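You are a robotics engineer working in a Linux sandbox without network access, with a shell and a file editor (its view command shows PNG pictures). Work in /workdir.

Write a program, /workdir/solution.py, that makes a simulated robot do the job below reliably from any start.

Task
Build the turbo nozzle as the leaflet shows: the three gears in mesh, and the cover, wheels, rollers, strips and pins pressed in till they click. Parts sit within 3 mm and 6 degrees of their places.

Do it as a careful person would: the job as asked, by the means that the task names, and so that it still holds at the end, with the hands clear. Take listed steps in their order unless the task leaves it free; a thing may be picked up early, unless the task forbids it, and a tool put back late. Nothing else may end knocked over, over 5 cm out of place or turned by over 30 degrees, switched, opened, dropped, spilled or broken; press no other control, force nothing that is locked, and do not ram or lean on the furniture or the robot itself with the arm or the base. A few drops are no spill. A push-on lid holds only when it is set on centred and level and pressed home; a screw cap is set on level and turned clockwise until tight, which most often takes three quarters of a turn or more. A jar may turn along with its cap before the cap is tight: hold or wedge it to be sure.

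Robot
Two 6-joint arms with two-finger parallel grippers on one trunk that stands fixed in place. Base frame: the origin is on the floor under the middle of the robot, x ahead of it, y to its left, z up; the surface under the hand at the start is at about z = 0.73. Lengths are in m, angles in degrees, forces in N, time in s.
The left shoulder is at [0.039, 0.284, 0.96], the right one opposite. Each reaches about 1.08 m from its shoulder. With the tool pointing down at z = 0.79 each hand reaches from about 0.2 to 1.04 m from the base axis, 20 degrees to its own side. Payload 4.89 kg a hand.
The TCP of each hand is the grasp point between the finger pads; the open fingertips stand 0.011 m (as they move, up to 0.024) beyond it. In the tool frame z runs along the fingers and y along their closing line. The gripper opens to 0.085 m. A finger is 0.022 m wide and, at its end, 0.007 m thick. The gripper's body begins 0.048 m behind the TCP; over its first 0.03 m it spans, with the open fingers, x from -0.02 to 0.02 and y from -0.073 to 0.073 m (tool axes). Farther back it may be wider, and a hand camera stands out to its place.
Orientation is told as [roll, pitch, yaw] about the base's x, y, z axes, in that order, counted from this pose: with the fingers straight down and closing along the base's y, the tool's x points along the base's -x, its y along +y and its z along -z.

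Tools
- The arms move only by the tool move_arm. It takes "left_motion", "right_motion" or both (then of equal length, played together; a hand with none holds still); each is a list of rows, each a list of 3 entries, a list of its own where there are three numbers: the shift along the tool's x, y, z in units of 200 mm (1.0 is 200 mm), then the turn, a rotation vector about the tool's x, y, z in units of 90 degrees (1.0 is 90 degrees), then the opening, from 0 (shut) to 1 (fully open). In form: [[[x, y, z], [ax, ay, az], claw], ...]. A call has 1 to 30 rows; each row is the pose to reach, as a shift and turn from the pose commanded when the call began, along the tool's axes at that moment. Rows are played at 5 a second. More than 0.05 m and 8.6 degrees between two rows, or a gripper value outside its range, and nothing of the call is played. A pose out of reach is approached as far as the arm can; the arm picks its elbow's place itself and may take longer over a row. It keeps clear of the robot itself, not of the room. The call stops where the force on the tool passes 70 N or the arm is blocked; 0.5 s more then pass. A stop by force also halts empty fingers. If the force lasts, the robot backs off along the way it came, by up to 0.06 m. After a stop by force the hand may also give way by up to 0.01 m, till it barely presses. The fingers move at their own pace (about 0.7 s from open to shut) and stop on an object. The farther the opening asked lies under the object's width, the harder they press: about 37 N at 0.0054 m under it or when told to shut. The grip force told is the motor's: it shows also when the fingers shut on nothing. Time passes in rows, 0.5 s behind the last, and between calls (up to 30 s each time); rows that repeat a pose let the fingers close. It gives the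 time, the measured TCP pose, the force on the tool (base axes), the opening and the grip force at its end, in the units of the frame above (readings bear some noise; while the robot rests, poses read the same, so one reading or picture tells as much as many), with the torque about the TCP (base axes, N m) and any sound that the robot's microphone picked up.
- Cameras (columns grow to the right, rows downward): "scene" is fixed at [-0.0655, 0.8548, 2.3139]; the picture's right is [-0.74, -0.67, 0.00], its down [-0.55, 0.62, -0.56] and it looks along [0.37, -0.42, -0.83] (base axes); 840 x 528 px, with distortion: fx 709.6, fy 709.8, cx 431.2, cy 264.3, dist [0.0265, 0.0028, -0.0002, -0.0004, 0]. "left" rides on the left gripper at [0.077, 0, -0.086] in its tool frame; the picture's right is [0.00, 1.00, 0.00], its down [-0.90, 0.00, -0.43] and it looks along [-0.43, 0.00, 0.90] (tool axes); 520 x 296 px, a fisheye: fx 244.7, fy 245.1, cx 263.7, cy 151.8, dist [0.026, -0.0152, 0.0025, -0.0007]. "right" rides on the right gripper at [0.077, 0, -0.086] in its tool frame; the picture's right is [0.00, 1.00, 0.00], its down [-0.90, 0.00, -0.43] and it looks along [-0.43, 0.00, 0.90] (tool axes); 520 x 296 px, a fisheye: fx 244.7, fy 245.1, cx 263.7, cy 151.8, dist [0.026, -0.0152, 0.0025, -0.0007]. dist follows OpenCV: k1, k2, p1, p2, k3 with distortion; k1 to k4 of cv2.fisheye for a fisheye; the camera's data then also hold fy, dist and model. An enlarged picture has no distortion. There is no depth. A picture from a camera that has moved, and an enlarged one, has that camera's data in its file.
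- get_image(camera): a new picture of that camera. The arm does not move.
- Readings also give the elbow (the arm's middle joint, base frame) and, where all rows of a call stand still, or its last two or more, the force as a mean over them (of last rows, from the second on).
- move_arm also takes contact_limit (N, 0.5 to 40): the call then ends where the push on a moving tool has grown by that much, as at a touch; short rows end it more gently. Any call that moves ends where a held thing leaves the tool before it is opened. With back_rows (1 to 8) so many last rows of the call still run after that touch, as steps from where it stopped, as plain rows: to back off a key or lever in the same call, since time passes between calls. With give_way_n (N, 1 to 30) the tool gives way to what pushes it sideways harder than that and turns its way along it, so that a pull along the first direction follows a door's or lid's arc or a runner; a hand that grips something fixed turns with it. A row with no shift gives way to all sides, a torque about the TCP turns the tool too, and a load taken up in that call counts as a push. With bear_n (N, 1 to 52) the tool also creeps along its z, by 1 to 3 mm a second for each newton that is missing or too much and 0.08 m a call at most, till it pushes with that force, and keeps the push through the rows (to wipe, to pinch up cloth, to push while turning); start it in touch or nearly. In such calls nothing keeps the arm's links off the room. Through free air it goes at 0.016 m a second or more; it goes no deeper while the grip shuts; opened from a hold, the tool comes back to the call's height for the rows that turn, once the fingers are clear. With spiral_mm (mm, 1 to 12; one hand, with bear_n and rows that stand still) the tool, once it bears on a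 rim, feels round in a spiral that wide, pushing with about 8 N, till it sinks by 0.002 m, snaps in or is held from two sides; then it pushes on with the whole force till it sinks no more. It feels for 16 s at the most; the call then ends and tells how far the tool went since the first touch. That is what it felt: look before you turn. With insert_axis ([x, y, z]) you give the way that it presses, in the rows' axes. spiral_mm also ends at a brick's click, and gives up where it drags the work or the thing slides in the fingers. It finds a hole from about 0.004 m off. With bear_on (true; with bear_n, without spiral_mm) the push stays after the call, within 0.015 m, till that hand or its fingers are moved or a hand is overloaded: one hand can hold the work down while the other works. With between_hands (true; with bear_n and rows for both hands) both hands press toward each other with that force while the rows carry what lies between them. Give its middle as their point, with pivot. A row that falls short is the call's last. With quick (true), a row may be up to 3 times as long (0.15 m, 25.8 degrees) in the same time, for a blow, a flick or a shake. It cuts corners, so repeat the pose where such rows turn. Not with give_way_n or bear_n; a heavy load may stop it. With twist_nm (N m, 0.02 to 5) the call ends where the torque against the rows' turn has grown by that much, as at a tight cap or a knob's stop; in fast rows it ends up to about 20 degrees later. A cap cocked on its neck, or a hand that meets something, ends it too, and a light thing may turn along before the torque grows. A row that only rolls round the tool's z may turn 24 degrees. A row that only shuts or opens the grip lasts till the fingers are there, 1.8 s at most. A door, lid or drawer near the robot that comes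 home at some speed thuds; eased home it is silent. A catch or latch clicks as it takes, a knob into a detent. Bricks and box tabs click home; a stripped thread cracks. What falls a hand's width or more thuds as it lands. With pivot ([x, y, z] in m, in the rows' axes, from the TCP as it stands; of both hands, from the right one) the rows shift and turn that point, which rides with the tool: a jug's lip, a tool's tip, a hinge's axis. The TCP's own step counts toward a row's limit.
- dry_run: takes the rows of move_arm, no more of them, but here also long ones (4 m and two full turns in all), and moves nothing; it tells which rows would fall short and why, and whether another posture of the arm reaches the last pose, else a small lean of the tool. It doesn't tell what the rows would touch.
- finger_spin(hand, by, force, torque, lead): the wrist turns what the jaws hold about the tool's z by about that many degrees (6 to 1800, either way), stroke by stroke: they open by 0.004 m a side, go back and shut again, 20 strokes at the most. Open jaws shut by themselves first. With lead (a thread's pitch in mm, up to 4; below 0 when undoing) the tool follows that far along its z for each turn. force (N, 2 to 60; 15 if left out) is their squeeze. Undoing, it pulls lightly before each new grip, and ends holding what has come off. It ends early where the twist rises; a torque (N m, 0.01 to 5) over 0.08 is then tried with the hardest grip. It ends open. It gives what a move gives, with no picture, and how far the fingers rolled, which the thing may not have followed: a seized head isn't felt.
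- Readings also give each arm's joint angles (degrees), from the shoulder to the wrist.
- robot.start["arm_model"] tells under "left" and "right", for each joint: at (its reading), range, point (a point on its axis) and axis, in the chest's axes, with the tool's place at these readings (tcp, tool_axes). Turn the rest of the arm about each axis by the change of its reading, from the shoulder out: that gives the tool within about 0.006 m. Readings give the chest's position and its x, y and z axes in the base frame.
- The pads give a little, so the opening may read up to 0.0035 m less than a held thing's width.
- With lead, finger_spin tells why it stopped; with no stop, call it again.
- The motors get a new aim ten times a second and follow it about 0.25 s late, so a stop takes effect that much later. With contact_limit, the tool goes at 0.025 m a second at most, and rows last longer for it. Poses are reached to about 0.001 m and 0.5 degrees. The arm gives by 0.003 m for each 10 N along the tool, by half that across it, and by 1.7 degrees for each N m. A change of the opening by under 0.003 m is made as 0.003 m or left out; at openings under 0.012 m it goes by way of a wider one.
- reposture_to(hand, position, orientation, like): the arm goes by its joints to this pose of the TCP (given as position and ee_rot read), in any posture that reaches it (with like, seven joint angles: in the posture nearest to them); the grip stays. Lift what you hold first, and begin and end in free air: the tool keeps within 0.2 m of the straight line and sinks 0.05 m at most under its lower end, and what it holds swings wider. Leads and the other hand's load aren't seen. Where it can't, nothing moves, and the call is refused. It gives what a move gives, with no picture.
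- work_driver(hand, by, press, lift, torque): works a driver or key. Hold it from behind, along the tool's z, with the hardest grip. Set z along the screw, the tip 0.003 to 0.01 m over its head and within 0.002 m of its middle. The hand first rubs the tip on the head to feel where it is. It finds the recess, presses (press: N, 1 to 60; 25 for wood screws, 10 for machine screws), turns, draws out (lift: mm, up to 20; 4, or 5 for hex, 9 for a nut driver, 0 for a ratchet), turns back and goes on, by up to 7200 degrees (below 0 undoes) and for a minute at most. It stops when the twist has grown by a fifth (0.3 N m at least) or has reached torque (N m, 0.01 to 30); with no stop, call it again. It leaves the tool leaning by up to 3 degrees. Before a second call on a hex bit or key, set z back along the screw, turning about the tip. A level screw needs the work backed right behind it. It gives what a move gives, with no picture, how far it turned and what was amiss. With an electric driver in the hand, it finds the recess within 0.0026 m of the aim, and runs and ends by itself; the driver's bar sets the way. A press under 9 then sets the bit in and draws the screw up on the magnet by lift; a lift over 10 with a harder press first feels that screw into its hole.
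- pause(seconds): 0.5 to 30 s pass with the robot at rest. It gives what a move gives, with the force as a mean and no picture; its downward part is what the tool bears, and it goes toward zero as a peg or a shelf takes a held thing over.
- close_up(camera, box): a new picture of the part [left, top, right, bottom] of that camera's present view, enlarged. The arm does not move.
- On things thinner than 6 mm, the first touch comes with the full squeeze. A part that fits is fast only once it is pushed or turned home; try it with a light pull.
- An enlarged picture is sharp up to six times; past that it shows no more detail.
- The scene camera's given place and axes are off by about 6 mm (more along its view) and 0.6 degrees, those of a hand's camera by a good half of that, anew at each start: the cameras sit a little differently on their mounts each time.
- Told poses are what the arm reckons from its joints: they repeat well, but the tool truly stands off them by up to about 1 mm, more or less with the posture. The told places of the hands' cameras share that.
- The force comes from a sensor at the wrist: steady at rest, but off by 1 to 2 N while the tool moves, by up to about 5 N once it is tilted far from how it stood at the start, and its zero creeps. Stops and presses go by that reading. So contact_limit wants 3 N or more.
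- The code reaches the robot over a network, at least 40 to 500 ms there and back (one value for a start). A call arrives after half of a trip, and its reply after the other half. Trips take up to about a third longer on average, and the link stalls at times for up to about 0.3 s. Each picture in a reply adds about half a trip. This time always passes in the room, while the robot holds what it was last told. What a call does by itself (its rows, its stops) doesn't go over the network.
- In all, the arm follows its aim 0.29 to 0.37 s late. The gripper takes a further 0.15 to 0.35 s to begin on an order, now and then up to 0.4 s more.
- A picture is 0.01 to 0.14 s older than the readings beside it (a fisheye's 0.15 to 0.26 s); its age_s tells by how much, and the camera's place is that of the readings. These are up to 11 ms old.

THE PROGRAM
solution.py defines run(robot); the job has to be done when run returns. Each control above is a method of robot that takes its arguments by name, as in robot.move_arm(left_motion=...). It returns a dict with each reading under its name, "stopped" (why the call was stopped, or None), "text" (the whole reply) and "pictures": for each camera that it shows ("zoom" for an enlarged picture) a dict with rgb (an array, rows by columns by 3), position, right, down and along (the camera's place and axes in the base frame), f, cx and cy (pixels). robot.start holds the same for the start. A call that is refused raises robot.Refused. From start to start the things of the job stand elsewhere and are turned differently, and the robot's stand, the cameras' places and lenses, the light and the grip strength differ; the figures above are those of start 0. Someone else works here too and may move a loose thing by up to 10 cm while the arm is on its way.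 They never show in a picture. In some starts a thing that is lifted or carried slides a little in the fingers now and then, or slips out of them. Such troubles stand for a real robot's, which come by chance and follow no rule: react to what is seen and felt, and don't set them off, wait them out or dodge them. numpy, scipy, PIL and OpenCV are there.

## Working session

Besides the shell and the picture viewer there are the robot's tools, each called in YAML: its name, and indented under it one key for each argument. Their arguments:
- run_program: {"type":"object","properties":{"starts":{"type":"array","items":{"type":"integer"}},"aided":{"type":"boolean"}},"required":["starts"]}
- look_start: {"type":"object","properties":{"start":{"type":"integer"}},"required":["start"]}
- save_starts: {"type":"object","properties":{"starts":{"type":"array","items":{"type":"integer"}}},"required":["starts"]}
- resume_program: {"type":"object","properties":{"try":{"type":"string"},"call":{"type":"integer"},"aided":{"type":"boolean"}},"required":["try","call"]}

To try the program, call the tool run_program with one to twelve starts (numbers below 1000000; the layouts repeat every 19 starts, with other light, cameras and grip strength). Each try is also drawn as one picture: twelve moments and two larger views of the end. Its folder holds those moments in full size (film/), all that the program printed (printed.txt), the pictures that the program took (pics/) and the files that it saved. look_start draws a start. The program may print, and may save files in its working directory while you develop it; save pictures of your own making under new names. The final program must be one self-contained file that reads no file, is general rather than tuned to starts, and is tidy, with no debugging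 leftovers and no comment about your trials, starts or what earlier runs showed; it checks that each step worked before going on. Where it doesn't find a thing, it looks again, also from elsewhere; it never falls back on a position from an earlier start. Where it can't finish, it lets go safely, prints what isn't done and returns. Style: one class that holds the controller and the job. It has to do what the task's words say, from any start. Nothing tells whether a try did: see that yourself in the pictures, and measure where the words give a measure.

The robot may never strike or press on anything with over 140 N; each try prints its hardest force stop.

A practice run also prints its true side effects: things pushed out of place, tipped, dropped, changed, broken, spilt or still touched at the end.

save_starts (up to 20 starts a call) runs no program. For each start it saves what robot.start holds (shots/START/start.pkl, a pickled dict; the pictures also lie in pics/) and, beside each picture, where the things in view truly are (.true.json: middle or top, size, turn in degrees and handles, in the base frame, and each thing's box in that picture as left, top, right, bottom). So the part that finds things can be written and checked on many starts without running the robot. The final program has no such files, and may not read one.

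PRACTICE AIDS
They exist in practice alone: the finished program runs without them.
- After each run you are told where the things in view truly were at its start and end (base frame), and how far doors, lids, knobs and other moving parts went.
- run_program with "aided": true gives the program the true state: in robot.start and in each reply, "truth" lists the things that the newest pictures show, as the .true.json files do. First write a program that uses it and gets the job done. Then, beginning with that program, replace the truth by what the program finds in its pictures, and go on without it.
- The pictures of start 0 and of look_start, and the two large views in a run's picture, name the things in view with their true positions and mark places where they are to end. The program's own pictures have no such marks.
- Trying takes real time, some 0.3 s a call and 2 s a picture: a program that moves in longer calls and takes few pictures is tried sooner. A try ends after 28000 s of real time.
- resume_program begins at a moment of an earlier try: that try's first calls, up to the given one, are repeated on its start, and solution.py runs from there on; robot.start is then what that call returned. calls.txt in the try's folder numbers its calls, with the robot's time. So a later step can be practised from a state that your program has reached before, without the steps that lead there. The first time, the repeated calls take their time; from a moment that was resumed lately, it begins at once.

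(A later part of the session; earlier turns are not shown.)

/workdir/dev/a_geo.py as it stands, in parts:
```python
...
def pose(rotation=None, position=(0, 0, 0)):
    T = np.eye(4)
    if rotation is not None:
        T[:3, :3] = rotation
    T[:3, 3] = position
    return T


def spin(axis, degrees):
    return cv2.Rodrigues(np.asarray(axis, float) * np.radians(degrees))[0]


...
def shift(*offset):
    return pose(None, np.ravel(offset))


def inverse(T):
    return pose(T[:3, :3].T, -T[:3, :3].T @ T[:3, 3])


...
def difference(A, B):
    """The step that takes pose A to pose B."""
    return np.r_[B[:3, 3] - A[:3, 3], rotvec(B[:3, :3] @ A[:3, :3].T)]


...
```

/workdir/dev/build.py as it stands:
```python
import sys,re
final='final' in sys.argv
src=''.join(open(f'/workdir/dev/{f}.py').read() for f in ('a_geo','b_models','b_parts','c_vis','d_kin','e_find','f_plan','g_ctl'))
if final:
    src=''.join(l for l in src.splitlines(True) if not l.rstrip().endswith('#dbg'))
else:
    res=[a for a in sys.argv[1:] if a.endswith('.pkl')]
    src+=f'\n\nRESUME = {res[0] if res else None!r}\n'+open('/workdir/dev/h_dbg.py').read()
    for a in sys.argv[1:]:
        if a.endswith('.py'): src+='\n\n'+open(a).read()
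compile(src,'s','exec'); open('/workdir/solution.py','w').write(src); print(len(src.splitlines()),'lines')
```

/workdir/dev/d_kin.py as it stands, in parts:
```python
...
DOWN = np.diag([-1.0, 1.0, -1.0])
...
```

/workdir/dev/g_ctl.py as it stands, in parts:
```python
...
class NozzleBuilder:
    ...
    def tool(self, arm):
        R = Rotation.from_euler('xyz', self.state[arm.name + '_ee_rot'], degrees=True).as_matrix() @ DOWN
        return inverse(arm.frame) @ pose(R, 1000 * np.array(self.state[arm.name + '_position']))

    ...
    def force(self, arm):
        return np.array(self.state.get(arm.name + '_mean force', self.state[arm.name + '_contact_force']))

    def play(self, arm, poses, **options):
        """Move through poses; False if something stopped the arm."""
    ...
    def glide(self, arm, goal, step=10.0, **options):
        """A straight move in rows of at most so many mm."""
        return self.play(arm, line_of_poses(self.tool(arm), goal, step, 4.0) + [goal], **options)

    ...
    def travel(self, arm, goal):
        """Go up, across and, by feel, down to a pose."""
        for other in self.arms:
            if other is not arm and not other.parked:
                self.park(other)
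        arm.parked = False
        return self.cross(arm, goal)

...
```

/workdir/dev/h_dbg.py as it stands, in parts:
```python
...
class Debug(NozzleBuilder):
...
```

View /workdir/runs/013_start0/film.png

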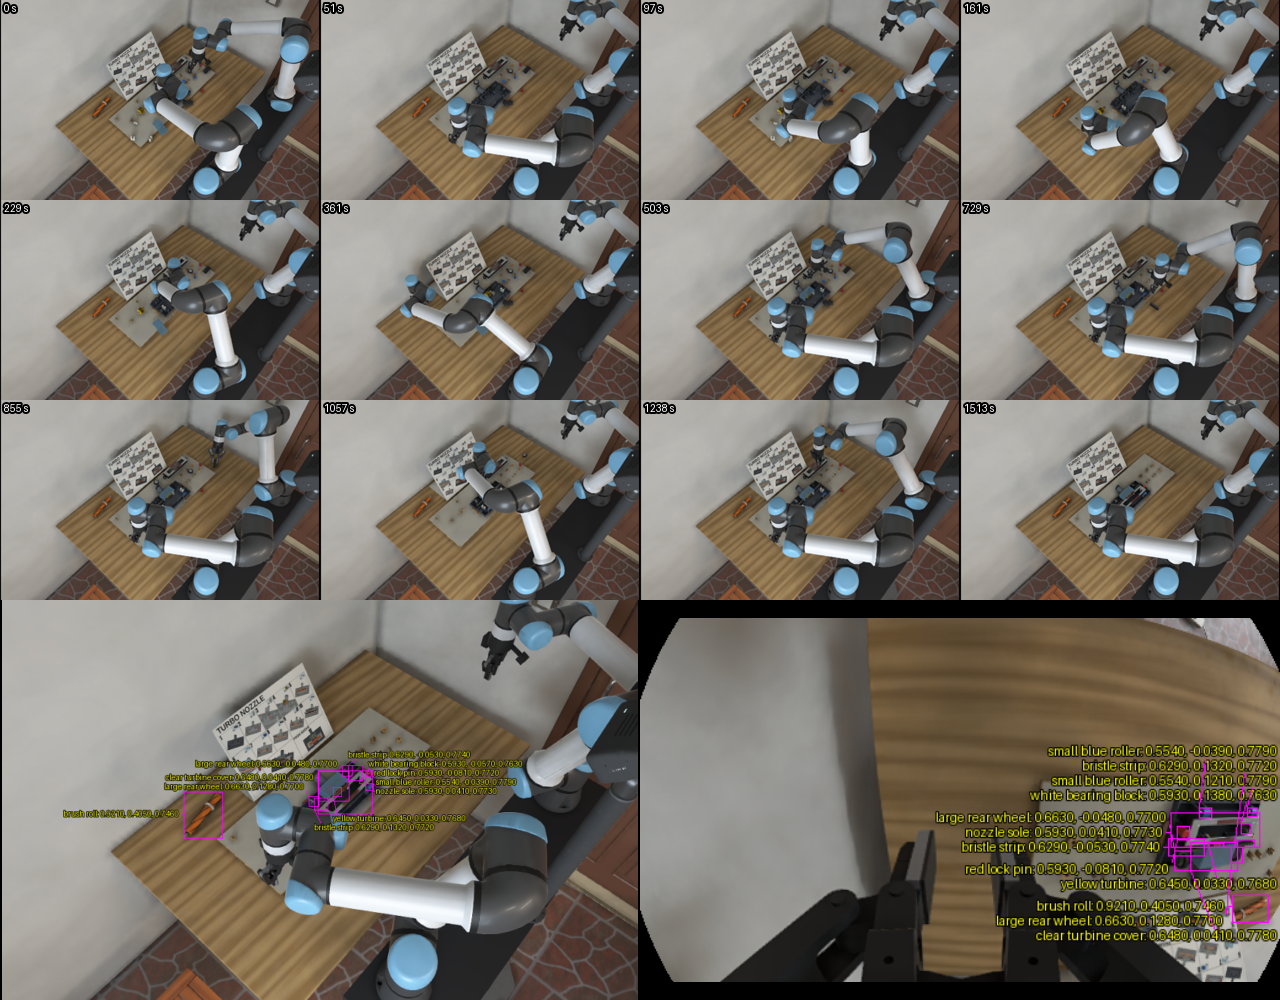

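```bash
cd /workdir; sed 's/  */ /g' runs/013_start0/log.txt | cut -c1-170 | head -130
```

```text
 12 pads right [-0.62 -0.87 5.69 -0.14 -0. 0.01] 0.86
 22 housing right [591.52 40.03 742.88 0.16 -0.19 0.22] 0.71
 61 pads left [ 1.89 -0.74 -3.31 0.1 0.05 0.02] 0.87
 70 housing left [591.25 39.74 743.58 0. -0.14 -0. ] 0.71
 90 === step 0 bearing block call 44 real 166 cpu 30
 99 inspect bearing block -> bearing block [-87. 318.18 4.03] [-0. -0. 1.] 1.19 0.82 0.74 -1.02
 99 plan left final c0.2 w13 -0/ 0> 0/ 0 open 25 20 to [ 0. 97. 20.] tip [0. 0. 5.] pic 22
 106 before grip [-0.38 -1.73 -0.04 0.15 0.17 0.34] 0.90 166
 119 gripped 13 12.90 36.50 [-0.06 -0.32 0.33]
 128 in hand [ 2.07 0.06 0.18 -0.13 0.16 0.06] 0.93 117
 128 housing here [-0.25 0.21 0.04 0.01 0.02 0.12] 0.70 737
 135 stopped: stopped in row 17 (left hand): the force on the tool changed by as much as was asked; the commanded pose now l {'contact_limit': 5} [ 0.01 -0.07 1.5 0.12 -0
 135 touch [ 0.01 -0.07 -0.5 0.12 -0.06 0.23] [0.5 0.1 0.3] 
 136 unloaded [ 0.01 -0.07 -0.5 0.12 -0.06 0.23] [0.2 0.1 0.2]
 140 seated [-0.49 -0.1 0.26 0.1 1.78 0.2 ] 0.88 139
 140 === step 1 bearing block call 69 real 276 cpu 32
 146 inspect bearing block -> bearing block [ -4.09 393.32 15.95] [ 0. -0. 1.] 1.13 0.83 0.59 -1.12
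 146 plan left final c0.0 w13 -0/ 0> 0/ 0 open 25 20 to [ 0. -97. 20.] tip [ 0. 0. 10.5] pic 27
 151 before grip [-0.6 0.32 -0.11 0.04 -0.15 -0.04] 0.83 167
 164 gripped 13 13.10 36.80 [ 0.51 -0.09 0.18]
 173 in hand [-0.45 -0.4 -0.12 1.09 0.66 -0.42] 0.87 115
 173 housing here [-0.02 -0.09 0.41 -0.05 -0.07 0. ] 0.73 798
 181 touch [ 0.18 0.16 -0.36 -0.23 0.13 -0.28] [-0.6 0.3 4.5] 
 183 unloaded [ 0.28 0.16 -0.36 -0.23 0.13 -0.28] [-0.2 0.3 3. ]
 187 seated [-0.97 -0.21 0.06 0.09 2.53 -0.59] 0.90 140
 187 === step 2 idler gear call 96 real 384 cpu 33
 193 inspect idler gear -> idler gear [ 63.19 304.3 11.6 ] [0.26 0. 0.96] 0.86 0.62 0.48 -0.70
 193 plan left final c1.3 w8 0/ 0> 0/ 0 open 20 15 to [ 30.6 -34. 25. ] tip [0. 0. 6.5] pic 32
 200 before grip [-0.34 0.52 0.21 -0.22 -0.11 -0.19] 0.83 100
 212 gripped 8.00 8.00 37.10 [-0.02 -0.48 0.37]
 221 in hand [ 0.8 -0.08 0.13 0.17 0. -0.26] 0.92 32
 221 housing here [ 0.02 0.33 0.04 -0.09 -0. -0.08] 0.66 804
 229 stopped: stopped in row 17 (left hand): the force on the tool changed by as much as was asked; the commanded pose now l {'contact_limit': 5} [-0.16 0.29 1.47 0.11 0.
 229 touch [-0.16 0.29 -0.53 0.11 0.1 0.14] [-0.4 -0.2 1.5] 
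 231 unloaded [-0.16 0.29 -0.53 0.11 0.1 0.14] [-0.5 0.3 1.1]
 235 seated [-0.51 0.35 -0.03 -0.14 -0. -0.12] 0.86 92
 235 === step 3 turbine call 123 real 480 cpu 35
 240 inspect turbine -> turbine [ 98.94 215.36 21.08] [0.28 0. 0.96] 0.97 0.63 0.68 1.16
 240 plan left final c0.0 w31 0/ 0> 0/ 0 open 43 38 to [52.1 -0.3 25. ] tip [ 0. 0. 10.] pic 37
 245 before grip [ 0.31 -0.16 -0.71 -0.11 -0. -0.15] 0.83 190
 253 gripped 31.20 30.80 36.80 [ 0.4 -0.15 0.68]
 261 in hand [ 0.12 -0.16 -0.19 0.41 0.04 0.06] 0.79 126
 261 housing here [-0.1 0.16 0.56 -0.02 -0.07 0.05] 0.64 1105
 270 stopped: stopped in row 17 (left hand): the force on the tool changed by as much as was asked; the commanded pose now l {'contact_limit': 5} [ 0.22 0.07 1.11 -0.09 0
 270 touch [ 0.22 0.07 -0.89 -0.09 0.2 0.19] [-0.2 0. 1.3] 
 271 unloaded [ 0.22 0.07 -0.89 -0.09 0.2 0.19] [-0.2 0. 0.8]
 275 seated [-0.13 0.13 -0.62 0.09 -0. 0.35] 0.85 179
 275 === step 4 brush roll call 146 real 567 cpu 37
 281 inspect brush roll -> brush roll [334.14 365.78 2.71] [-0.08 -0.02 1. ] 1.07 0.73 0.66 -1.12
 281 plan left final c1.3 w24 -1/ 0> 8/ 7 open 36 28 to [ 0. 0. 25.] tip [0. 0. 6.5] pic 42
 290 before grip [-0.99 -1.73 0.19 -0.22 -0.05 -0.01] 0.63 189
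 302 gripped 24.40 29.70 37.10 [-0.06 -0.06 0.47]
 314 inspect brush roll -> brush roll [332.76 365.36 2.61] [-0.09 -0.02 1. ] 1.05 0.73 0.65 -1.16
 314 plan left final c1.3 w24 -1/ 0> 8/ 7 open 36 28 to [ 0. 0. 25.] tip [0. 0. 6.5] pic 45
 321 before grip [-0.77 -1.64 0.15 -0.1 -0.02 0.01] 0.65 189
 334 gripped 24.40 29.70 36.70 [0.46 0.29 0.64]
 345 inspect brush roll -> brush roll [331.96 365.25 2.48] [-0.08 -0.01 1. ] 1.04 0.72 0.65 -1.42
 345 plan left final c1.3 w24 -1/ 0> 8/ 7 open 36 28 to [ 0. 0. 25.] tip [0. 0. 6.5] pic 48
 353 before grip [-0.66 -1.47 0.1 -0.29 -0.06 -0.03] 0.63 189
 366 gripped 24.40 29.70 37.10 [0.08 0.11 1.7 ]
 377 inspect brush roll -> brush roll [331.22 365.19 2.54] [-0.04 -0.02 1. ] 1.07 0.74 0.66 -1.33
 377 plan left final c1.3 w24 -1/ 0> 8/ 7 open 36 28 to [ 0. 0. 25.] tip [0. 0. 6.5] pic 51
 385 before grip [-0.74 -1.62 0.2 -0.23 -0.05 -0.03] 0.64 189
 396 gripped 24.40 29.70 36.90 [0.12 0.01 0.41]
 408 inspect brush roll -> brush roll [330.69 364.88 2.16] [ 0. -0.02 1. ] 1.06 0.73 0.65 -1.71
 408 plan left final c1.3 w24 -1/ 0> 8/ 7 open 36 28 to [ 0. 0. 25.] tip [0. 0. 6.5] pic 54
 416 before grip [-0.82 -1.74 0.37 -0.25 -0.05 -0.01] 0.64 189
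 428 gripped 24.40 29.70 36.50 [-0.34 0.12 0.15]
 432 === step 5 cover call 230 real 820 cpu 45
 439 inspect cover -> cover [-79.37 221.71 10.56] [0.08 0.13 0.99] 1.29 0.86 0.86 -2.15
 439 plan left final c0.7 w52 -9/ 5> 0/ 0 open 64 59 to [54.6 0. 32.9] tip [ 0. 0. 10.9] pic 57
 445 before grip [ 0.31 -0.54 0.55 -0.69 0.07 -0.04] 0.88 143
 458 gripped 52 52.00 37.10 [ 0.25 -0.15 0.28]
 468 in hand [-0.2 0.74 -0.49 1.36 -0.76 0.72] 0.57 138
 468 housing here [ 0.11 0.79 -1.14 0.02 0.05 0.07] 0.50 888
 476 stopped: stopped in row 14 (left hand): the force on the tool changed by as much as was asked; the commanded pose now l {'contact_limit': 5} [ 0.03 -0.34 9.68 0.73 -
 476 touch [ 0.03 -0.34 7.68 0.73 -0.21 0.1 ] [0.4 0.6 0.8] 
 477 push [ 0.13 -0.04 8.08 0.24 -0.21 0.21] [-0.8 0.5 3.34] []
 479 push [ 0.23 -0.14 7.88 0.44 -0.21 0.21] [-1.25 0.03 6.52] []
 480 push [ 0.23 -0.44 7.58 0.64 -0.21 0.21] [-1.09 1.14 8.48] []
 482 push [ 0.13 -0.84 6.48 0.34 -0.31 0.11] [-1.23 -2.31 9.34] []
 484 push [ 0.03 -1.44 4.68 0.24 -0.31 0.11] [-0.62 -3.12 9.28] []
 485 push [ 0.13 -1.34 4.48 0.23 -0.21 0.11] [-0.74 -1.42 10.13] []
 487 push [ 0.13 -0.34 3.38 -0.76 -0.43 0.01] [-3.11 2.84 12.3 ] []
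 488 unloaded [ 0.13 -0.44 3.48 -0.66 -0.33 0.01] [-0.2 -1.1 3.9]
 493 seated [-1.1 -0.23 2.41 0.21 -0.03 0.04] 0.91 143
 493 === step 6 roller call 264 real 974 cpu 47
 503 inspect roller -> roller [ 48.27 -176. 7.35] [ 0.14 -0. 0.99] 1.08 0.73 0.68 -1.59
 503 plan right final c1.7 w18 7/ 0> 7/ 0 open 30 25 to [-39. 80. 34.6] tip [ 0. -0.57 4.31] pic 62
 510 before grip [-0.53 -0.41 0.35 0.1 -0.12 0.11] 0.77 179
 523 gripped 18 17.70 36.30 [-0.84 0.51 -0.35]
 530 in hand [-0.19 -0.49 -0.22 0.04 0.58 -0.29] 0.79 154
 530 housing here [ 0.37 -0.9 0.21 0.01 0.02 -0.11] 0.74 358
 538 stopped: stopped in row 17 (right hand): the force on the tool changed by as much as was asked; the commanded pose now {'contact_limit': 5} [ 0.11 -0.09 2.99 0.11 -0
 538 touch [ 0.11 -0.09 0.99 0.11 -0. -0.04] [0.2 0.2 0.3] 
 540 push [ 0.11 -0.09 0.99 0.11 -0. -0.04] [ 0.18 -0.22 2.72] []
 542 push [ 0.21 -0.09 0.99 0.11 -0.1 -0.03] [-0.78 -1.22 7.04] []
 543 push [ 0.22 0.01 0.99 0.11 -0.1 -0.03] [-1.24 -1.73 9.29] []
 545 push [ 0.32 0.11 0.99 0.11 -0.1 -0.03] [-2.12 -2.64 13.44] []
 546 heard: snap
 546 push [ 0.32 0.11 0.89 0.21 -0.3 0.1 ] [-1.19 -1.64 14.84] []
 548 push [ 0.42 0.11 0.69 0.31 -0.4 0.11] [-2.1 -2.66 18.81] []
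 550 push [ 0.52 0.21 0.59 0.21 -0.4 0.11] [-2.42 -2.92 20.98] []
 551 unloaded [ 0.42 0.21 0.49 0.11 -0.2 0.19] [ 0.1 -0.2 10.4]
 556 short [-0.1 -0.79 -4.47 0. 0. 0. ]
 556 seated [ 0.6 0.13 1.71 0.11 -0. -0. ] 0.84 169
 556 === step 7 roller call 299 real 1112 cpu 49
 563 inspect roller -> roller [ 7.06 -257.23 7.72] [-0.19 0. 0.98] 1.11 0.77 0.68 -1.13
 563 plan right VIA c6.7 w31 0/ 0> 0/ 0 open 39 38 to [-140. -290. -3.] tip [-3. 0. -4.5] pic 67
 576 before grip [-0.09 0.03 0.19 -0.15 -0.01 0.04] 0.85 134
 589 gripped 31 30.80 37.10 [-0.27 0.76 0.1 ]
 597 in hand [ 0.2 -0.07 0.54 -0.3 0.06 -0.48] 0.88 128
 605 stopped: stopped in row 14 (right hand): the force on the tool changed by as much as was asked; the commanded pose now {'contact_limit': 3} [-0.06 0.21 1.74 0.1 0.1 
 605 touch [-0.06 0.21 -1.26 0.1 0.1 0.26] [-1.3 0.4 -0.2]
 615 inspect roller -> roller [-139.52 -289.74 -4.35] [0.09 0. 1. ] 1.08 0.75 0.66 -1.33
 615 plan right final c1.6 w18 -0/ 0> 0/ 0 open 30 25 to [-39. -80. 34.6] tip [ 0. 0. -4.5] pic 71
 624 before grip [ 0.22 -0.72 -0.4 0.12 0. 0. ] 0.87 185
 637 gripped 18 17.70 36.90 [-0.77 0.18 0.1 ]
 644 in hand [ 0.3 -0.6 -0.32 -0. 0.17 -0.29] 0.74 152
 644 housing here [-0. -0.41 -0.2 0.03 -0. -0.17] 0.72 712
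 652 stopped: stopped in row 17 (right hand): the force on the tool changed by as much as was asked; the commanded pose now {'contact_limit': 5} [-0.09 0.39 2.93 0.1 0.1 
 652 heard: snap
 652 touch [-0.09 0.39 0.93 0.1 0.1 0.04] [-0.1 -0.4 1.8] 
 654 push [-0.09 0.39 0.93 0.1 0.1 0.04] [-0.86 -0.96 3.81] []
 656 push [-0.09 0.39 0.93 0.1 0.1 0.04] [-2.11 -1.65 8.43] []
 657 push [0.01 0.39 0.93 0.1 0.1 0.04] [-2.68 -2.04 10.82] []
 659 push [ 0.11 0.49 0.93 0.1 -0. 0.14] [-3.89 -2.81 15.41] []
 660 push [ 0.11 0.49 0.83 0.1 -0.1 0.14] [-4.94 -3.45 17.72] []
 662 push [ 0.31 0.59 0.73 0.2 -0.1 0.14] [-6.08 -4.16 22.16] []
 664 push [ 0.41 0.69 0.63 0.2 -0.1 0.14] [-6.67 -4.57 24.56] []
```

```bash
cd /workdir; sed 's/  */ /g' runs/013_start0/log.txt | tail -n +131 | grep -v "stopped in row\|before grip\|housing here" | sed 's/ \[\]//' | cut -c1-130 | awk '/push/{printf "%s;", $5" "$(NF); next} {print}' | sed 's/\]//g'; grep -m1 -A3 "stopped in row" runs/013_start0/calls.txt | cut -c1-600
```

```text
 665 unloaded [ 0.41 0.59 0.63 0.3 -0.1 0.14 [0.7 1.9 9.6
 670 seated [ 0.66 0.18 1.7 -0.27 0. 0.06 0.81 165
 670 === step 8 bristle strip call 359 real 1373 cpu 60
 676 inspect bristle strip -> bristle strip [-87.83 -55.06 1.42 [-0.96 -0.18 -0.23 1.21 0.79 0.85 -0.89
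 676 plan right VIA c12.1 w70 -45/10> 60/ 0 open 82 77 to [-140. -60. -2. tip [2.9 0. 1.67 pic 76
 698 gripped 70.00 69.90 36.90 [-1.09 0.41 3.71
 712 in hand [-0.58 -0.27 0.12 -1.61 2.43 1.03 0.68 200
 718 touch [-0.08 0.1 -0.16 -0.03 0.01 -0.01 [0.2 0.9 0.9
 732 inspect bristle strip -> bristle strip [-140.26 -59.91 -2.87 [-0.01 -0. 1.  1.02 0.65 0.75 -1.06
 732 plan right final c2.3 w12 -23/ 0>-22/ 0 open 24 19 to [36. 92. 21. tip [0. 6.17 7.07 pic 80
 751 gripped 11.60 12.00 37.10 [-0.45 0.07 2.48
 760 in hand [-0.43 -0.27 -0.22 -1.54 -1.29 0.4  0.63 221
 768 touch [-0.12 -0.28 6.49 -0.15 0.15 -0.07 [0.3 0.9 1.2 
6.49 3.05;6.39 7.02;5.69 8.13;0.42 10.45;0.42 ;0.92 8.09;0.91 10.53; 780 unloaded [ 0.28 0.62 1.89 0.05 0.06 -0.11 [0.5 1. 6.9
 785 seated [ 0.52 -0.27 0.63 0.97 -0.69 -0.01 0.75 176
 785 === step 9 bristle strip call 419 real 1657 cpu 64
 792 inspect bristle strip -> bristle strip [ -17.39 -376.68 4.53 [-1. 0. 0.02 1.28 0.83 0.90 -1.24
 792 plan right VIA c8.4 w70 51/ 0>-38/ 0 open 82 77 to [ -20. -470. -2. tip [5.33 0. 2.02 pic 85
 809 gripped 70.00 69.90 36.60 [-0.53 -0.03 -2.61
 820 in hand [1.66 0.09 0.4 0.26 4.2 0.1  0.68 193
 828 touch [ 0.14 0.18 -1.3 -0.11 0.06 -0.19 [ 0.7 -0.3 1.3
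 839 inspect bristle strip -> bristle strip [ -18.17 -469.51 -5.71 [0. 0.02 1.  1.00 0.64 0.86 -4.34
 839 plan right final c2.3 w12 24/ 0> 22/ 0 open 24 19 to [ 36. -92. 21. tip [0. 6.17 7.07 pic 89
 860 gripped 11.60 12.00 37.20 [0.68 0.61 0.01
 871 in hand [ 0.37 -0.58 0.18 -0.73 0.36 -0.72 0.73 178
 879 touch [ 0.27 0.04 3.68 -0.43 -0.05 -0.3  [0.5 0.2 1.3 
-0.06 3.32;0.14 7.57;3.28 9.38;0.04 9.97;0.14 10.86;0.34 ;0.34 12.45; 892 unloaded [ 0.27 0.24 -0.22 -0.54 -0.14 -0.26 [-0.1 0. 7.5
 896 seated [-0.08 -0.92 6.33 -0.56 -0.02 -0.35 0.73 183
 896 === step 10 wheel call 477 real 1937 cpu 67
 903 inspect wheel -> wheel [ 68.77 -280.19 11.11 [-0.01 1. -0.01 1.20 0.73 0.93 -0.41
 903 plan right VIA c6.6 w38 -37/ 0> 52/ 0 open 50 45 to [ 70. -470. 7. tip [0. 3.51 2.7  pic 94
 922 gripped 38 37.50 37.40 [-0.74 0.04 3.32
 940 inspect wheel -> wheel [190.95 -34.73 10.54 [ 0. 1. -0.01 1.25 0.79 0.93 -0.97
 940 plan right VIA c6.8 w38 45/ 0>-45/ 0 open 50 45 to [-140. -30. 7. tip [ 0. -1.29 5.53 pic 97
 964 gripped 38 37.50 37.30 [-1.51 0.86 2.58
 975 in hand [ 1.68 -0.21 -0.49 0.52 -0.09 0.52 0.82 243
 982 touch [-0.09 -0.61 -2.14 -0.21 0.35 0.04 [0.6 0.5 1. 
 995 inspect wheel -> wheel [-139.04 -29.58 5.77 [-0.15 0. 0.99 1.25 0.82 0.86 -1.01
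 995 plan right final c0.1 w12 0/ 0> 0/ 0 open 24 19 to [70.1 88. 27.  tip [ 0. 0. 10. pic 101
 1013 gripped 12 12.00 37.30 [-0.92 0.93 0.26
 1021 in hand [-0.07 -0.27 -0.29 -0.05 0. -0.38 0.88 96
 1030 heard: snap
 1030 touch [-0.4 -0.13 0.35 0.03 -0. -0.12 [0. 0.1 1.4 
0.35 4.52;0.35 6.76;0.35 8.78;0.35 12.46;0.35 ;0.25 18.09;0.25 ; 1042 unloaded [-0.4 0.07 0.35 0.13 -0.2 -0.12 [ 0.8 0.9 10.4
 1047 short [-0.85 -0.5 -5.1 0. 0. 0. 
 1047 seated [-0.28 0.44 0.25 -0.09 -0. -0.22 0.81 152
 1047 === step 11 wheel call 553 real 2389 cpu 75
 1059 inspect wheel -> wheel [98.18 29.47 21.46 [ 0.3 -0.05 0.95 0.40 0.27 0.39 2.35
 1098 inspect wheel -> wheel [ 91.54 -488.71 -1.47 [0.2 0.94 0.28 1.23 0.78 0.91 -1.09
 1098 plan right VIA c4.3 w38 -40/ 0> 30/ 0 open 50 45 to [ 90. -490. 7. tip [ 0. 1.62 -2.81 pic 116
 1119 gripped 38 37.50 35.80 [0.6 0.21 2.39
 1171 inspect wheel -> wheel [ 92.82 -487.81 5.86 [ 0.02 -0. 1.  1.25 0.82 0.87 -1.15
 1171 plan right final c0.0 w12 0/ 0> 0/ 0 open 24 19 to [ 70.1 -88. 27.  tip [ 0. 0. 10. pic 127
 1189 gripped 12 12.00 36.40 [-0.75 1.32 0.24
 1198 in hand [ 0.13 -0.04 -0.18 0.3 0. -0.19 0.87 97
 1206 touch [-0.34 -0.01 -0.17 -0.01 -0.3 0.34 [ 0.6 -0.2 1.3 
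-0.17 3.05;-0.27 ;-0.27 9.44;-0.27 13.63; 1214 heard: snap
-0.27 15.79;0.19 19.93;0.19 22.21; 1219 unloaded [ 0.16 0.19 -0.27 0.09 -0.4 0.34 [ 0.4 0.3 11. 
 1224 short [-1.24 -1.23 -5. 0. 0. 0. 
 1224 seated [ 0.45 0.24 0.11 0.01 -0. 0.46 0.79 152
 1224 === step 12 sole call 646 real 2942 cpu 88
 1231 inspect sole -> sole [ 178.48 -235.58 11.69 [0. 0. 1. 1.14 0.88 0.53 -1.09
 1231 plan right final c2.5 w13 0/ 0> 0/ 0 open 25 20 to [ 0. 0. 29.3 tip [-21.5 0. 9.2 pic 132
 1252 gripped 13 12.90 37.60 [-0.56 0.59 0.63
 1260 in hand [ 0.02 -0.48 0.3 -0.95 -0.08 -0.02 0.87 408
 1268 touch [ 0.87 -0.03 0.65 0.44 -0.21 -0.05 [-0.2 0.1 1.5 
 1270 unloaded [ 0.87 0.07 1.45 0.54 -0.11 0.05 [-0.8 0.6 0.5
 1274 seated [-0.02 -0.18 -0.1 0.19 0.9 1.09 0.41 510
 1274 === step 13 lock pin call 673 real 3090 cpu 91
 1281 inspect lock pin -> lock pin [ 50.89 -380.03 7.66 [ 0.36 -0. 0.93 1.23 0.83 0.81 -1.16
 1281 plan right VIA c0.8 w18 -0/ 0> 0/ 0 open 30 25 to [ 50. -463. -3.2 tip [ 0. -0.75 -4.5  pic 137
 1300 gripped 17.60 17.70 36.70 [-0.43 0.8 0.53
 1309 in hand [ 0.76 1.09 -0.17 -0. 0.12 -0.43 0.82 130
 1317 touch [-0.02 0.44 -0.93 0.22 -0. -0.09 [0.3 0.1 0.2
 1330 inspect lock pin -> lock pin [ 49.29 -462.53 -4.38 [ 0.22 -0. 0.98 1.22 0.80 0.85 -1.06
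 1330 plan right final c10.5 w18 53/ 0>-38/ 0 open 30 22 to [ 0. 122. 29.9 tip [ 0. -2.54 2.41 pic 141
 1352 gripped 17.60 17.70 37.00 [-1.66 0.43 0.86
 1365 in hand [ 0.32 0.78 -0.05 -0.46 -0.05 0.35 0.79 120
 1372 touch [-0.21 0.1 13. -0.21 -0.23 0.1  [0.1 0.3 1.8 
13. 3.27;13. 6.89;12.9 9.34;12.9 11.47;12.9 13.62;12.9 17.02;12.8 19.12; 1384 unloaded [ 0.09 0.1 12.9 -0.49 -0.35 -0.  [-2.2 -0.8 11.6
 1389 short [ 0.17 -0.83 -4.22 0.4 0.34 -0.02
 1389 seated [-0.46 -0.09 0.7 -6.22 2.47 0.01 0.27 128
 1389 === step 14 lock pin call 733 real 3521 cpu 96
 1396 inspect lock pin -> lock pin [-100.76 -204.39 -4.46 [ 0. -1. -0.01 1.16 0.74 0.84 -1.52
 1396 plan right VIA c7.5 w18 -38/ 0> 52/ 0 open 30 25 to [-140. -207. -3.2 tip [ 0. -0.79 0.03 pic 146
 1416 gripped 17.60 17.90 36.80 [-0.16 0.13 3.27
 1428 in hand [-0.84 -0.34 0.29 -0.69 0.04 0.53 0.82 137
 1434 touch [-0.09 -0.06 -0.12 0.06 0. 0.01 [0.3 1.1 0.3
 1447 inspect lock pin -> lock pin [-138.56 -206.69 -4.73 [ 0.32 -0. 0.95 1.24 0.82 0.86 -1.54
 1447 plan right final c8.4 w18 45/ 0>-45/ 0 open 30 25 to [ 0. -122. 29.9 tip [ 0. 0.19 -0.94 pic 150
 1469 gripped 17.60 17.90 36.90 [ 0.68 -0.49 0.79
 1482 in hand [ 0.36 -0.48 0.11 0.78 -1.12 -0.76 0.44 119
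 1489 touch [ 0.01 0.27 11.15 -0.11 0.11 0.1  [ 0.5 0.2 -1.9 
0.27 0.38;0.17 3.62;0.47 3.52;0.87 3.79;8.75 6.09;1.87 6.97;1.77 8.78; 1502 unloaded [ 0.31 1.77 7.95 0.27 -0.02 0.13 [-1. 0.5 4.9
 1506 seated [ 0.13 -0.06 0.63 1.41 -0.07 -0.  0.32 108
```

```bash
cd /workdir; grep "housing here" runs/013_start0/log.txt | tail -8; sed -n '50,62p' runs/013_start0/calls.txt | cut -c1-220; cat > dev/sheet.py <<'EOF'
import sys,glob,cv2,numpy as np
d=sys.argv[1]; S=int(sys.argv[2]); F=[]
for a in sys.argv[3:]:
    if '-' in a and a[0].isdigit():
        lo,hi=map(int,a.split('-')); ns=range(lo,hi+1)
        for n in ns: F+=sorted(glob.glob(f'{d}/v/{n:03d}_*.jpg'))
    elif a.isdigit(): F+=sorted(glob.glob(f'{d}/v/{int(a):03d}_*.jpg')) or [f'{d}/v/{int(a):03d}.png']
    else: F+=sorted(glob.glob(f'{d}/v/*_{a}.jpg'))
ims=[cv2.resize(cv2.imread(f),(S,S),interpolation=cv2.INTER_AREA) for f in F]
cols=min(len(ims),1560//S); ims+=[0*ims[0]]*(-len(ims)%cols)
cv2.imwrite('/workdir/pics/m.png',np.vstack([np.hstack(ims[i:i+cols]) for i in range(0,len(ims),cols)]))
EOF
python3 dev/sheet.py runs/013_start0 390 59 60 82 83 91 92 135 143 144 152 153 43
```

```text
  644 housing here [-0.   -0.41 -0.2   0.03 -0.   -0.17] 0.72 712
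  760 housing here [ 1.36 -0.37 -0.02  0.04  0.03 -0.19] 0.75 578
  871 housing here [ 0.63 -0.51  0.44 -0.03 -0.01 -0.22] 0.77 769
 1021 housing here [ 1.68 -0.57 -0.53  0.01  0.03 -0.12] 0.64 413
 1198 housing here [ 0.45 -0.25 -0.23  0.01 -0.01 -0.26] 0.71 460
 1260 housing here [-0.54 -1.03  1.26 -0.06 -0.04  0.25] 0.50 507
 1365 housing here [-0.8   3.07  1.    0.06 -0.03  0.14] 0.43 625
 1482 housing here [ 1.11 -0.57 -0.75  0.06  0.03 -0.08] 0.64 495
50 106.1 s move_arm
51 106.3 s close_up
52 107.6 s move_arm
53 108.8 s move_arm
54 110.0 s move_arm
55 113.6 s move_arm
56 114.8 s move_arm
57 116.0 s move_arm
58 117.2 s move_arm
59 119.2 s move_arm
60 121.4 s move_arm
61 125.8 s move_arm
62 128.2 s move_arm
```

View /workdir/pics/m.png

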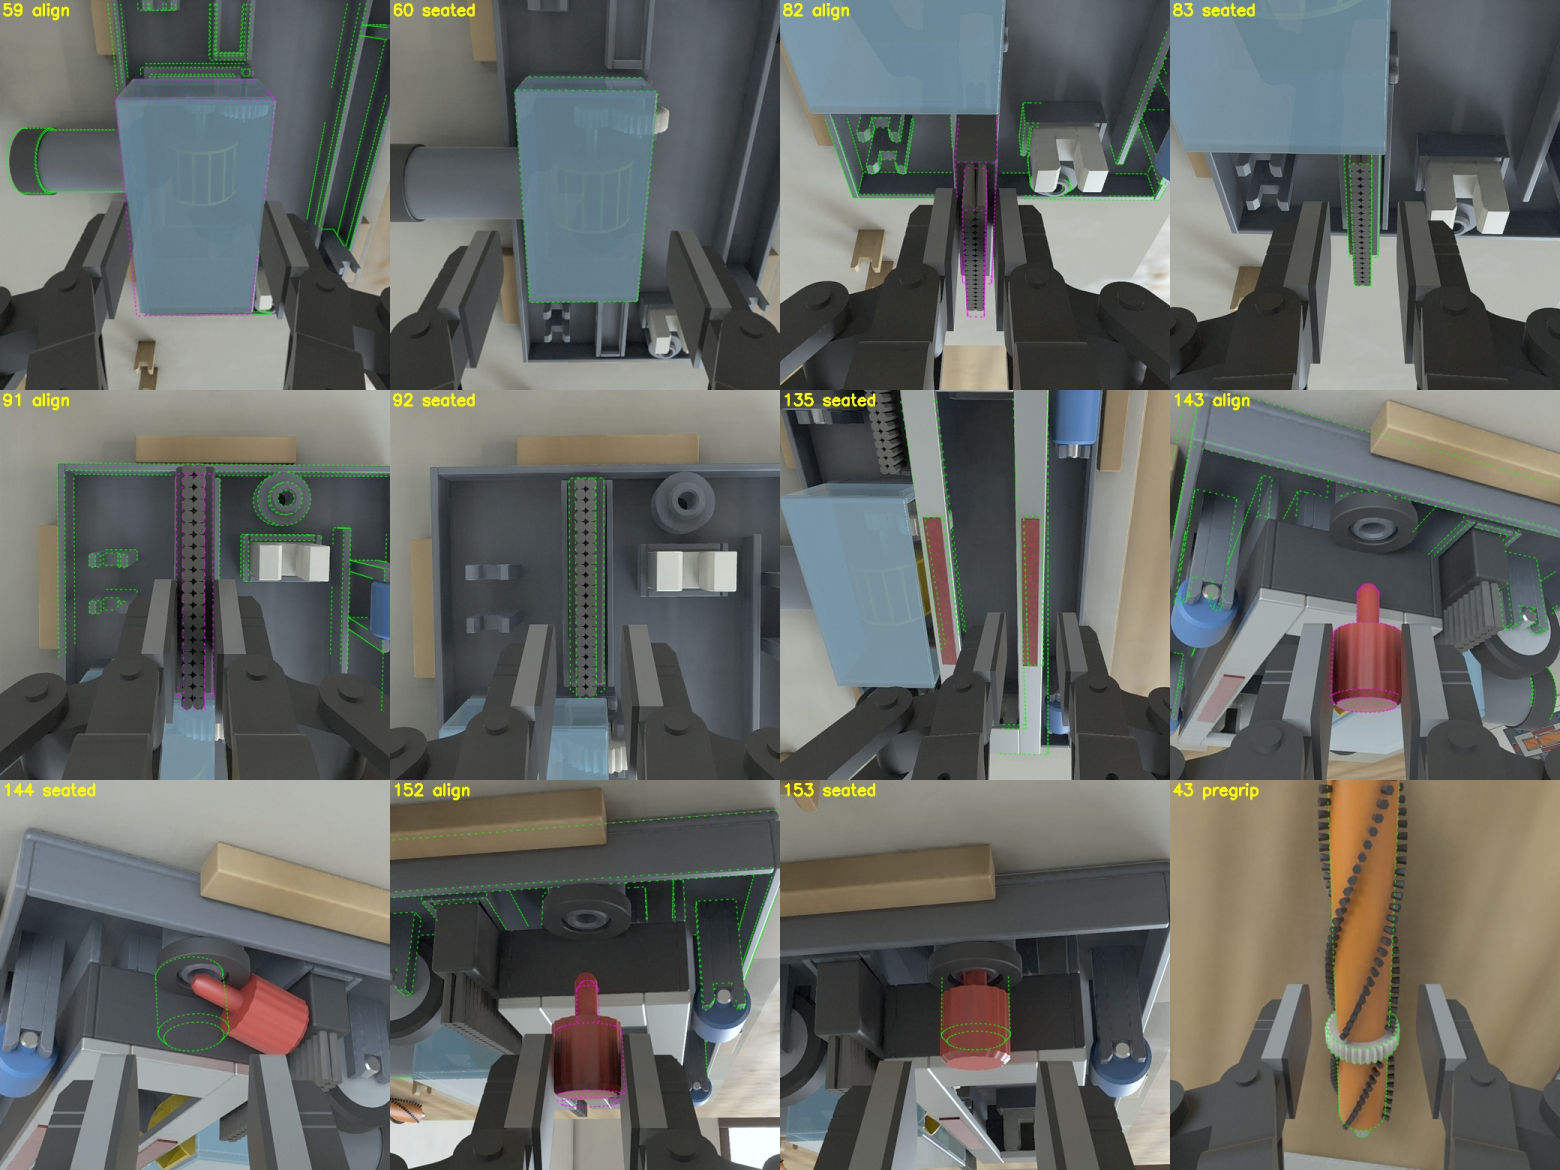

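```bash
cd /workdir; cat > dev/x1.py <<'EOF'
def run(robot):
    b = Debug(robot); a = b.arms[0]
    def raw(rows, **o):
        t = b.state['time']; b.state = b.robot.move_arm(left_motion=[[[x / 200 for x in r], [0, 0, 0], a.opening / 85] for r in rows], **o); return b.state['time'] - t
    T = pose(DOWN, (-20, 200, 70)); a.opening = 0
    b.travel(a, T); print('long', difference(T, b.tool(a)))
    for i in range(3):
        b.play(a, [T]); print('fix', difference(T, b.tool(a)))
    for ax in (0, 1, 2):
        out = []
        for d in (0.3, 0.3, 0.3, -0.3, -0.3, -0.3, 1, 1, -1, -1, 3, -3):
            T0 = b.tool(a); r = [0, 0, 0]; r[ax] = d; dt = raw([r]); out.append((inverse(T0) @ b.tool(a))[ax, 3])
        print('axis', ax, np.array(out), 'dt %.2f' % dt)
    T0 = b.tool(a); raw([[0, 0, 0]] * 5); print('still', difference(T0, b.tool(a)))
    G = pose(DOWN, (-20, 200, 10))
    b.glide(a, pose(DOWN, (-20, 200, 34)), 5.0, contact_limit=5)
    b.glide(a, G, 2.0, contact_limit=5); print(b.state['text']); T0 = b.tool(a); print(T0[:3, 3], b.force(a))
    for d in (1, 1, 2, 2, 4, -4, -4, -2):
        raw([[0, 0, d]] * 3); print('push', d, difference(T0, b.tool(a)), b.force(a))
    dt = raw([[0, 0, 0]] * 5, bear_n=20); print(dt, b.state['text'], difference(T0, b.tool(a)))
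    raw([[0, 0, 0]] * 2); print('after', difference(T0, b.tool(a)), b.force(a))
    raw([[0, 0, -10]] * 2); print('up 10', difference(T0, b.tool(a)), b.force(a))
    T = pose(spin(Y, 45) @ DOWN, (-20, 200, 40)); b.travel(a, T); print('lean', difference(T, b.tool(a)))
    b.glide(a, shift(0, 0, -30) @ T, 2.0, contact_limit=5); T0 = b.tool(a); print(T0[:3, 3], b.force(a))
    try:
        dt = raw([[0, 0, 0]] * 8, bear_n=20, insert_axis=list(T0[:3, :3].T @ -Z)); print(dt, b.state['text'][:300], difference(T0, b.tool(a)), b.force(a))
    except robot.Refused as e: print('refused', e)
EOF
python3 dev/build.py dev/x1.py
```

```text
1636 lines
```

run_program:
  starts: [1]

```text
start 1: the program ran to its end; ended at 102 s after 60 calls; force stops 0; side effects: tn board is still touched; picture: runs/014_start1/film.png
truly, at the start (base frame, m): white bearing block middle [0.523, 0.379, 0.759], turned 115.0 degrees; white bearing block middle [0.556, 0.316, 0.759], turned -7.0 degrees; brush roll middle [0.77, 0.26, 0.761], turned -90.0 degrees; idler gear middle [0.719, 0.335, 0.755], turned -19.0 degrees; yellow turbine middle [0.69, 0.198, 0.764], turned -90.0 degrees; nozzle sole middle [0.77, -0.245, 0.755], turned -90.0 degrees; large rear wheel middle [0.778, -0.019, 0.753], turned -83.0 degrees; small blue roller middle [0.66, -0.208, 0.751], turned 60.0 degrees; bristle strip middle [0.528, -0.246, 0.748], turned -166.0 degrees; red lock pin middle [0.704, -0.405, 0.751], turned 29.0 degrees; large rear wheel middle [0.708, -0.309, 0.753], turned -83.0 degrees; small blue roller middle [0.601, -0.18, 0.751], turned 107.0 degrees; bristle strip middle [0.597, -0.435, 0.742], turned -41.0 degrees; red lock pin middle [0.632, -0.329, 0.751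], turned -137.0 degrees; clear turbine cover middle [0.502, 0.22, 0.754], turned 29.0 degrees; nozzle housing middle [0.639, -0.01, 0.763], turned -90.0 degrees
truly, at the end (base frame, m): white bearing block middle [0.523, 0.379, 0.759], turned 115.0 degrees; white bearing block middle [0.556, 0.316, 0.759], turned -7.0 degrees; brush roll middle [0.77, 0.26, 0.76], turned -90.0 degrees; idler gear middle [0.719, 0.335, 0.754], turned -19.0 degrees; yellow turbine middle [0.69, 0.198, 0.763], turned -90.0 degrees; nozzle sole middle [0.77, -0.245, 0.755], turned -90.0 degrees; large rear wheel middle [0.778, -0.019, 0.753], turned 158.0 degrees; small blue roller middle [0.66, -0.208, 0.75], turned 60.0 degrees; bristle strip middle [0.528, -0.246, 0.748], turned -166.0 degrees; red lock pin middle [0.704, -0.405, 0.751], turned 29.0 degrees; large rear wheel middle [0.708, -0.309, 0.753], turned 158.0 degrees; small blue roller middle [0.601, -0.18, 0.751], turned 107.0 degrees; bristle strip middle [0.597, -0.435, 0.742], turned -40.0 degrees; red lock pin middle [0.632, -0.329, 0.75], turned -138.0 degrees; clear turbine cover middle [0.502, 0.22, 0.754], turned 29.0 degrees; nozzle housing middle [0.639, -0.01, 0.763], turned -90.0 degrees
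e: [-0.08, 0.03, 0.0]
right_gripper_width: 0.0852
right_grasp_force: 0.1
right_joint angles: [-30.2, -19.2, 0.0, 115.0, 95.8, 90.0, -30.2]
right_elbow: [-0.057, -0.3439, 1.3609]
left joints allow a turn about the tool's z of: [180.0, -160.0]
chest position: [0.0001, 0.0, 0.96]
chest axes: [[1.0, 0.0, 0.0], [0.0, 1.0, 0.0], [0.0, 0.0, 1.0]]
stopped in row 9 (left hand): the force on the tool changed by as much as was asked; the commanded pose now lies on the row's line, as far along as the tool got
[-19.8 199.6  23.3] [ 0.2 -0.3  0.8]
push 1 [ 0.   0.2  0.  -0.4  0.   0. ] [-0.37 -0.12  2.85]
push 1 [ 0.   0.2 -0.1 -0.4  0.   0. ] [-1.01 -0.25  5.28]
push 2 [ 0.   0.2 -0.2 -0.4  0.   0. ] [-2.33  0.11  9.93]
push 2 [-0.1  0.2 -0.3 -0.4 -0.1  0. ] [-3.68  0.47 14.95]
push 4 [-0.1  0.2 -0.5 -0.4 -0.2  0. ] [-6.11  1.19 24.41]
push -4 [-0.1  0.2 -0.3 -0.4 -0.1  0. ] [-3.76  0.58 15.82]
push -4 [-0.1  0.2 -0.1 -0.4 -0.1  0. ] [-1.14 -0.14  6.27]
push -2 [ 0.   0.2  0.  -0.4 -0.1  0. ] [ 0.32 -0.4   1.29]
2.200000000000003 time: 85.5
left_position: [0.6001, 0.1998, 0.7649]
left_ee_rot: [-0.2, 0.0, 0.0]
left_contact_force: [-4.8, 1.2, 20.1]
left_mean force: [-4.07, 0.83, 16.61]
left_wrist_torque: [0.08, 0.18, 0.02]
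left_gripper_width: 0.0
left_grasp_force: 18.3
left_joint angles: [8.8, 32.7, 0.0, 109.8, 142.5, 89.8, 8.8]
left_elbow: [0.286, 0.378, 1.318]
right_position: [0.4294, -0.4803, 1.0798]
right_ee_rot: [0.0, -0.1, 0.0]
right_contact_force: [0.1, 0.7, -0.2]
right_mean force: [0.15, 0.56, -0.25]
right_wrist_torque: [-0.1, 0.03, -0.01]
right_gripper_width: 0.0852
right_grasp_force: 0.2
right_joint angles: [-30.2, -19.2, 0.0, 115.0, 95.8, 90.0, -30.2]
right_elbow: [-0.057, -0.3439, 1.3609]
left joints allow a turn about the tool's z of: [180.0, -160.0]
chest position: [-0.0003, -0.0001, 0.96]
chest axes: [[1.0, 0.0, 0.0005], [0.0, 1.0, 0.0001], [-0.0005, -0.0001, 1.0]] [-0.1  0.2 -0.4 -0.4 -0.2  0. ]
after [-0.1  0.2 -0.4 -0.4 -0.2  0. ] [-4.84  1.07 19.97]
up 10 [-0.2  0.2  1.2 -0.4 -0.1  0. ] [ 0.4 -0.3  0.2]
lean [-0.1   0.8  -0.4  -0.14 -0.2   0.34]
[-19.7 199.6  24.2] [-0.3 -0.5  0.1]
2.799999999999997 time: 102.2
left_position: [0.6008, 0.1994, 0.7657]
left_ee_rot: [0.1, 45.1, 0.0]
left_contact_force: [-1.2, -0.1, 20.4]
left_mean force: [-1.67, -0.11, 19.08]
left_wrist_torque: [-0.07, 0.27, 0.03]
left_gripper_width: 0.0
left_grasp_force: 18.2
left_joint angles: [6.9, 52.0, 0.0, 71.2, 78.3, 85.2,  [ 0.5  -0.2  -0.5   0.21  0.3  -0.41] [-1.67 -0.11 19.08]
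```

```bash
cd /workdir; head -9 runs/014_start1/printed.txt | cut -c1-200; grep -n "plan\|gripped" runs/013_start0/log.txt | sed -n '19,22p' | cut -c1-120; grep -A4 " 922 gripped\|1119 gripped" runs/013_start0/log.txt | cut -c1-200; python3 -c "
import json
for p in ('shots/0/pics/000_scene.true.json','shots/12/pics/000_scene.true.json'):
    j=json.load(open(p)); j=j if isinstance(j,list) else j.get('things',j)
    print([ (t['name'],t['centre'],t['size']) for t in j if 'hous' in t['name'] or 'board' in t['name']])"
```

```text
long [ 0.1  0.   0.1  0.2  0.2 -0. ]
fix [-0.2  0.1  0.   0.1 -0.3  0. ]
fix [ 0.2  0.2  0.2 -0.2  0.3  0. ]
fix [-0.3  0.1 -0.9  0.1 -0.3  0. ]
axis 0 [-0.1  0.   1.  -0.  -0.9  0.   1.   1.3 -1.4 -1.2  2.6 -2.6] dt 1.40
axis 1 [-0.   0.   1.3  0.  -1.2  0.1  0.9  0.8 -0.9 -1.1  3.5 -3.2] dt 1.40
axis 2 [ 0.1  0.   0.9  0.  -0.9  0.   0.9  1.1 -1.1 -1.   3.1 -3.2] dt 1.40
still [0. 0. 0. 0. 0. 0.]
time: 69.2
71:  439 plan left final c0.7 w52  -9/ 5>  0/ 0 open 64 59 to [54.6  0.  32.9] tip [ 0.   0.  10.9] pic 57
73:  458 gripped 52 52.00 37.10 [ 0.25 -0.15  0.28]
89:  503 plan right final c1.7 w18   7/ 0>  7/ 0 open 30 25 to [-39.   80.   34.6] tip [ 0.   -0.57  4.31] pic 62
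91:  523 gripped 18 17.70 36.30 [-0.84  0.51 -0.35]
  922 gripped 38 37.50 37.40 [-0.74  0.04  3.32]
  930       stopped: stopped in row 21 (right hand): the arm was blocked (forearm on something outside); the commanded pose is now  {} [ -2.53  37.39   4.25 -11.51 -12.23  14.84]
  934       stopped: stopped in row 4 (right hand): the arm was blocked (forearm on something outside); the commanded pose is now t {} [ -4.54  32.47 -21.72   0.17   0.59   0.48]
  940 inspect wheel -> wheel [190.95 -34.73  10.54] [ 0.    1.   -0.01] 1.25 0.79 0.93 -0.97
  940 plan right VIA c6.8 w38  45/ 0>-45/ 0 open 50 45 to [-140.  -30.    7.] tip [ 0.   -1.29  5.53] pic 97
--
 1119 gripped 38 37.50 35.80 [0.6  0.21 2.39]
 1126       stopped: stopped in row 25 (right hand): the arm was blocked; the commanded pose is now the measured one {} [ -3.11   4.08   0.27  -2.64 -14.41  15.14]
 1130       stopped: stopped in row 5 (right hand): the arm was blocked (forearm on something outside); the commanded pose is now t {} [  0.28  16.23 -21.36   0.14   0.45   0.37]
 1171 inspect wheel -> wheel [  92.82 -487.81    5.86] [ 0.02 -0.    1.  ] 1.25 0.82 0.87 -1.15
 1171 plan right final c0.0 w12   0/ 0>  0/ 0 open 24 19 to [ 70.1 -88.   27. ] tip [ 0.  0. 10.] pic 127
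[('nozzle housing', [0.639, 0.04, 0.763], [0.272, 0.2, 0.043])]
[]
```

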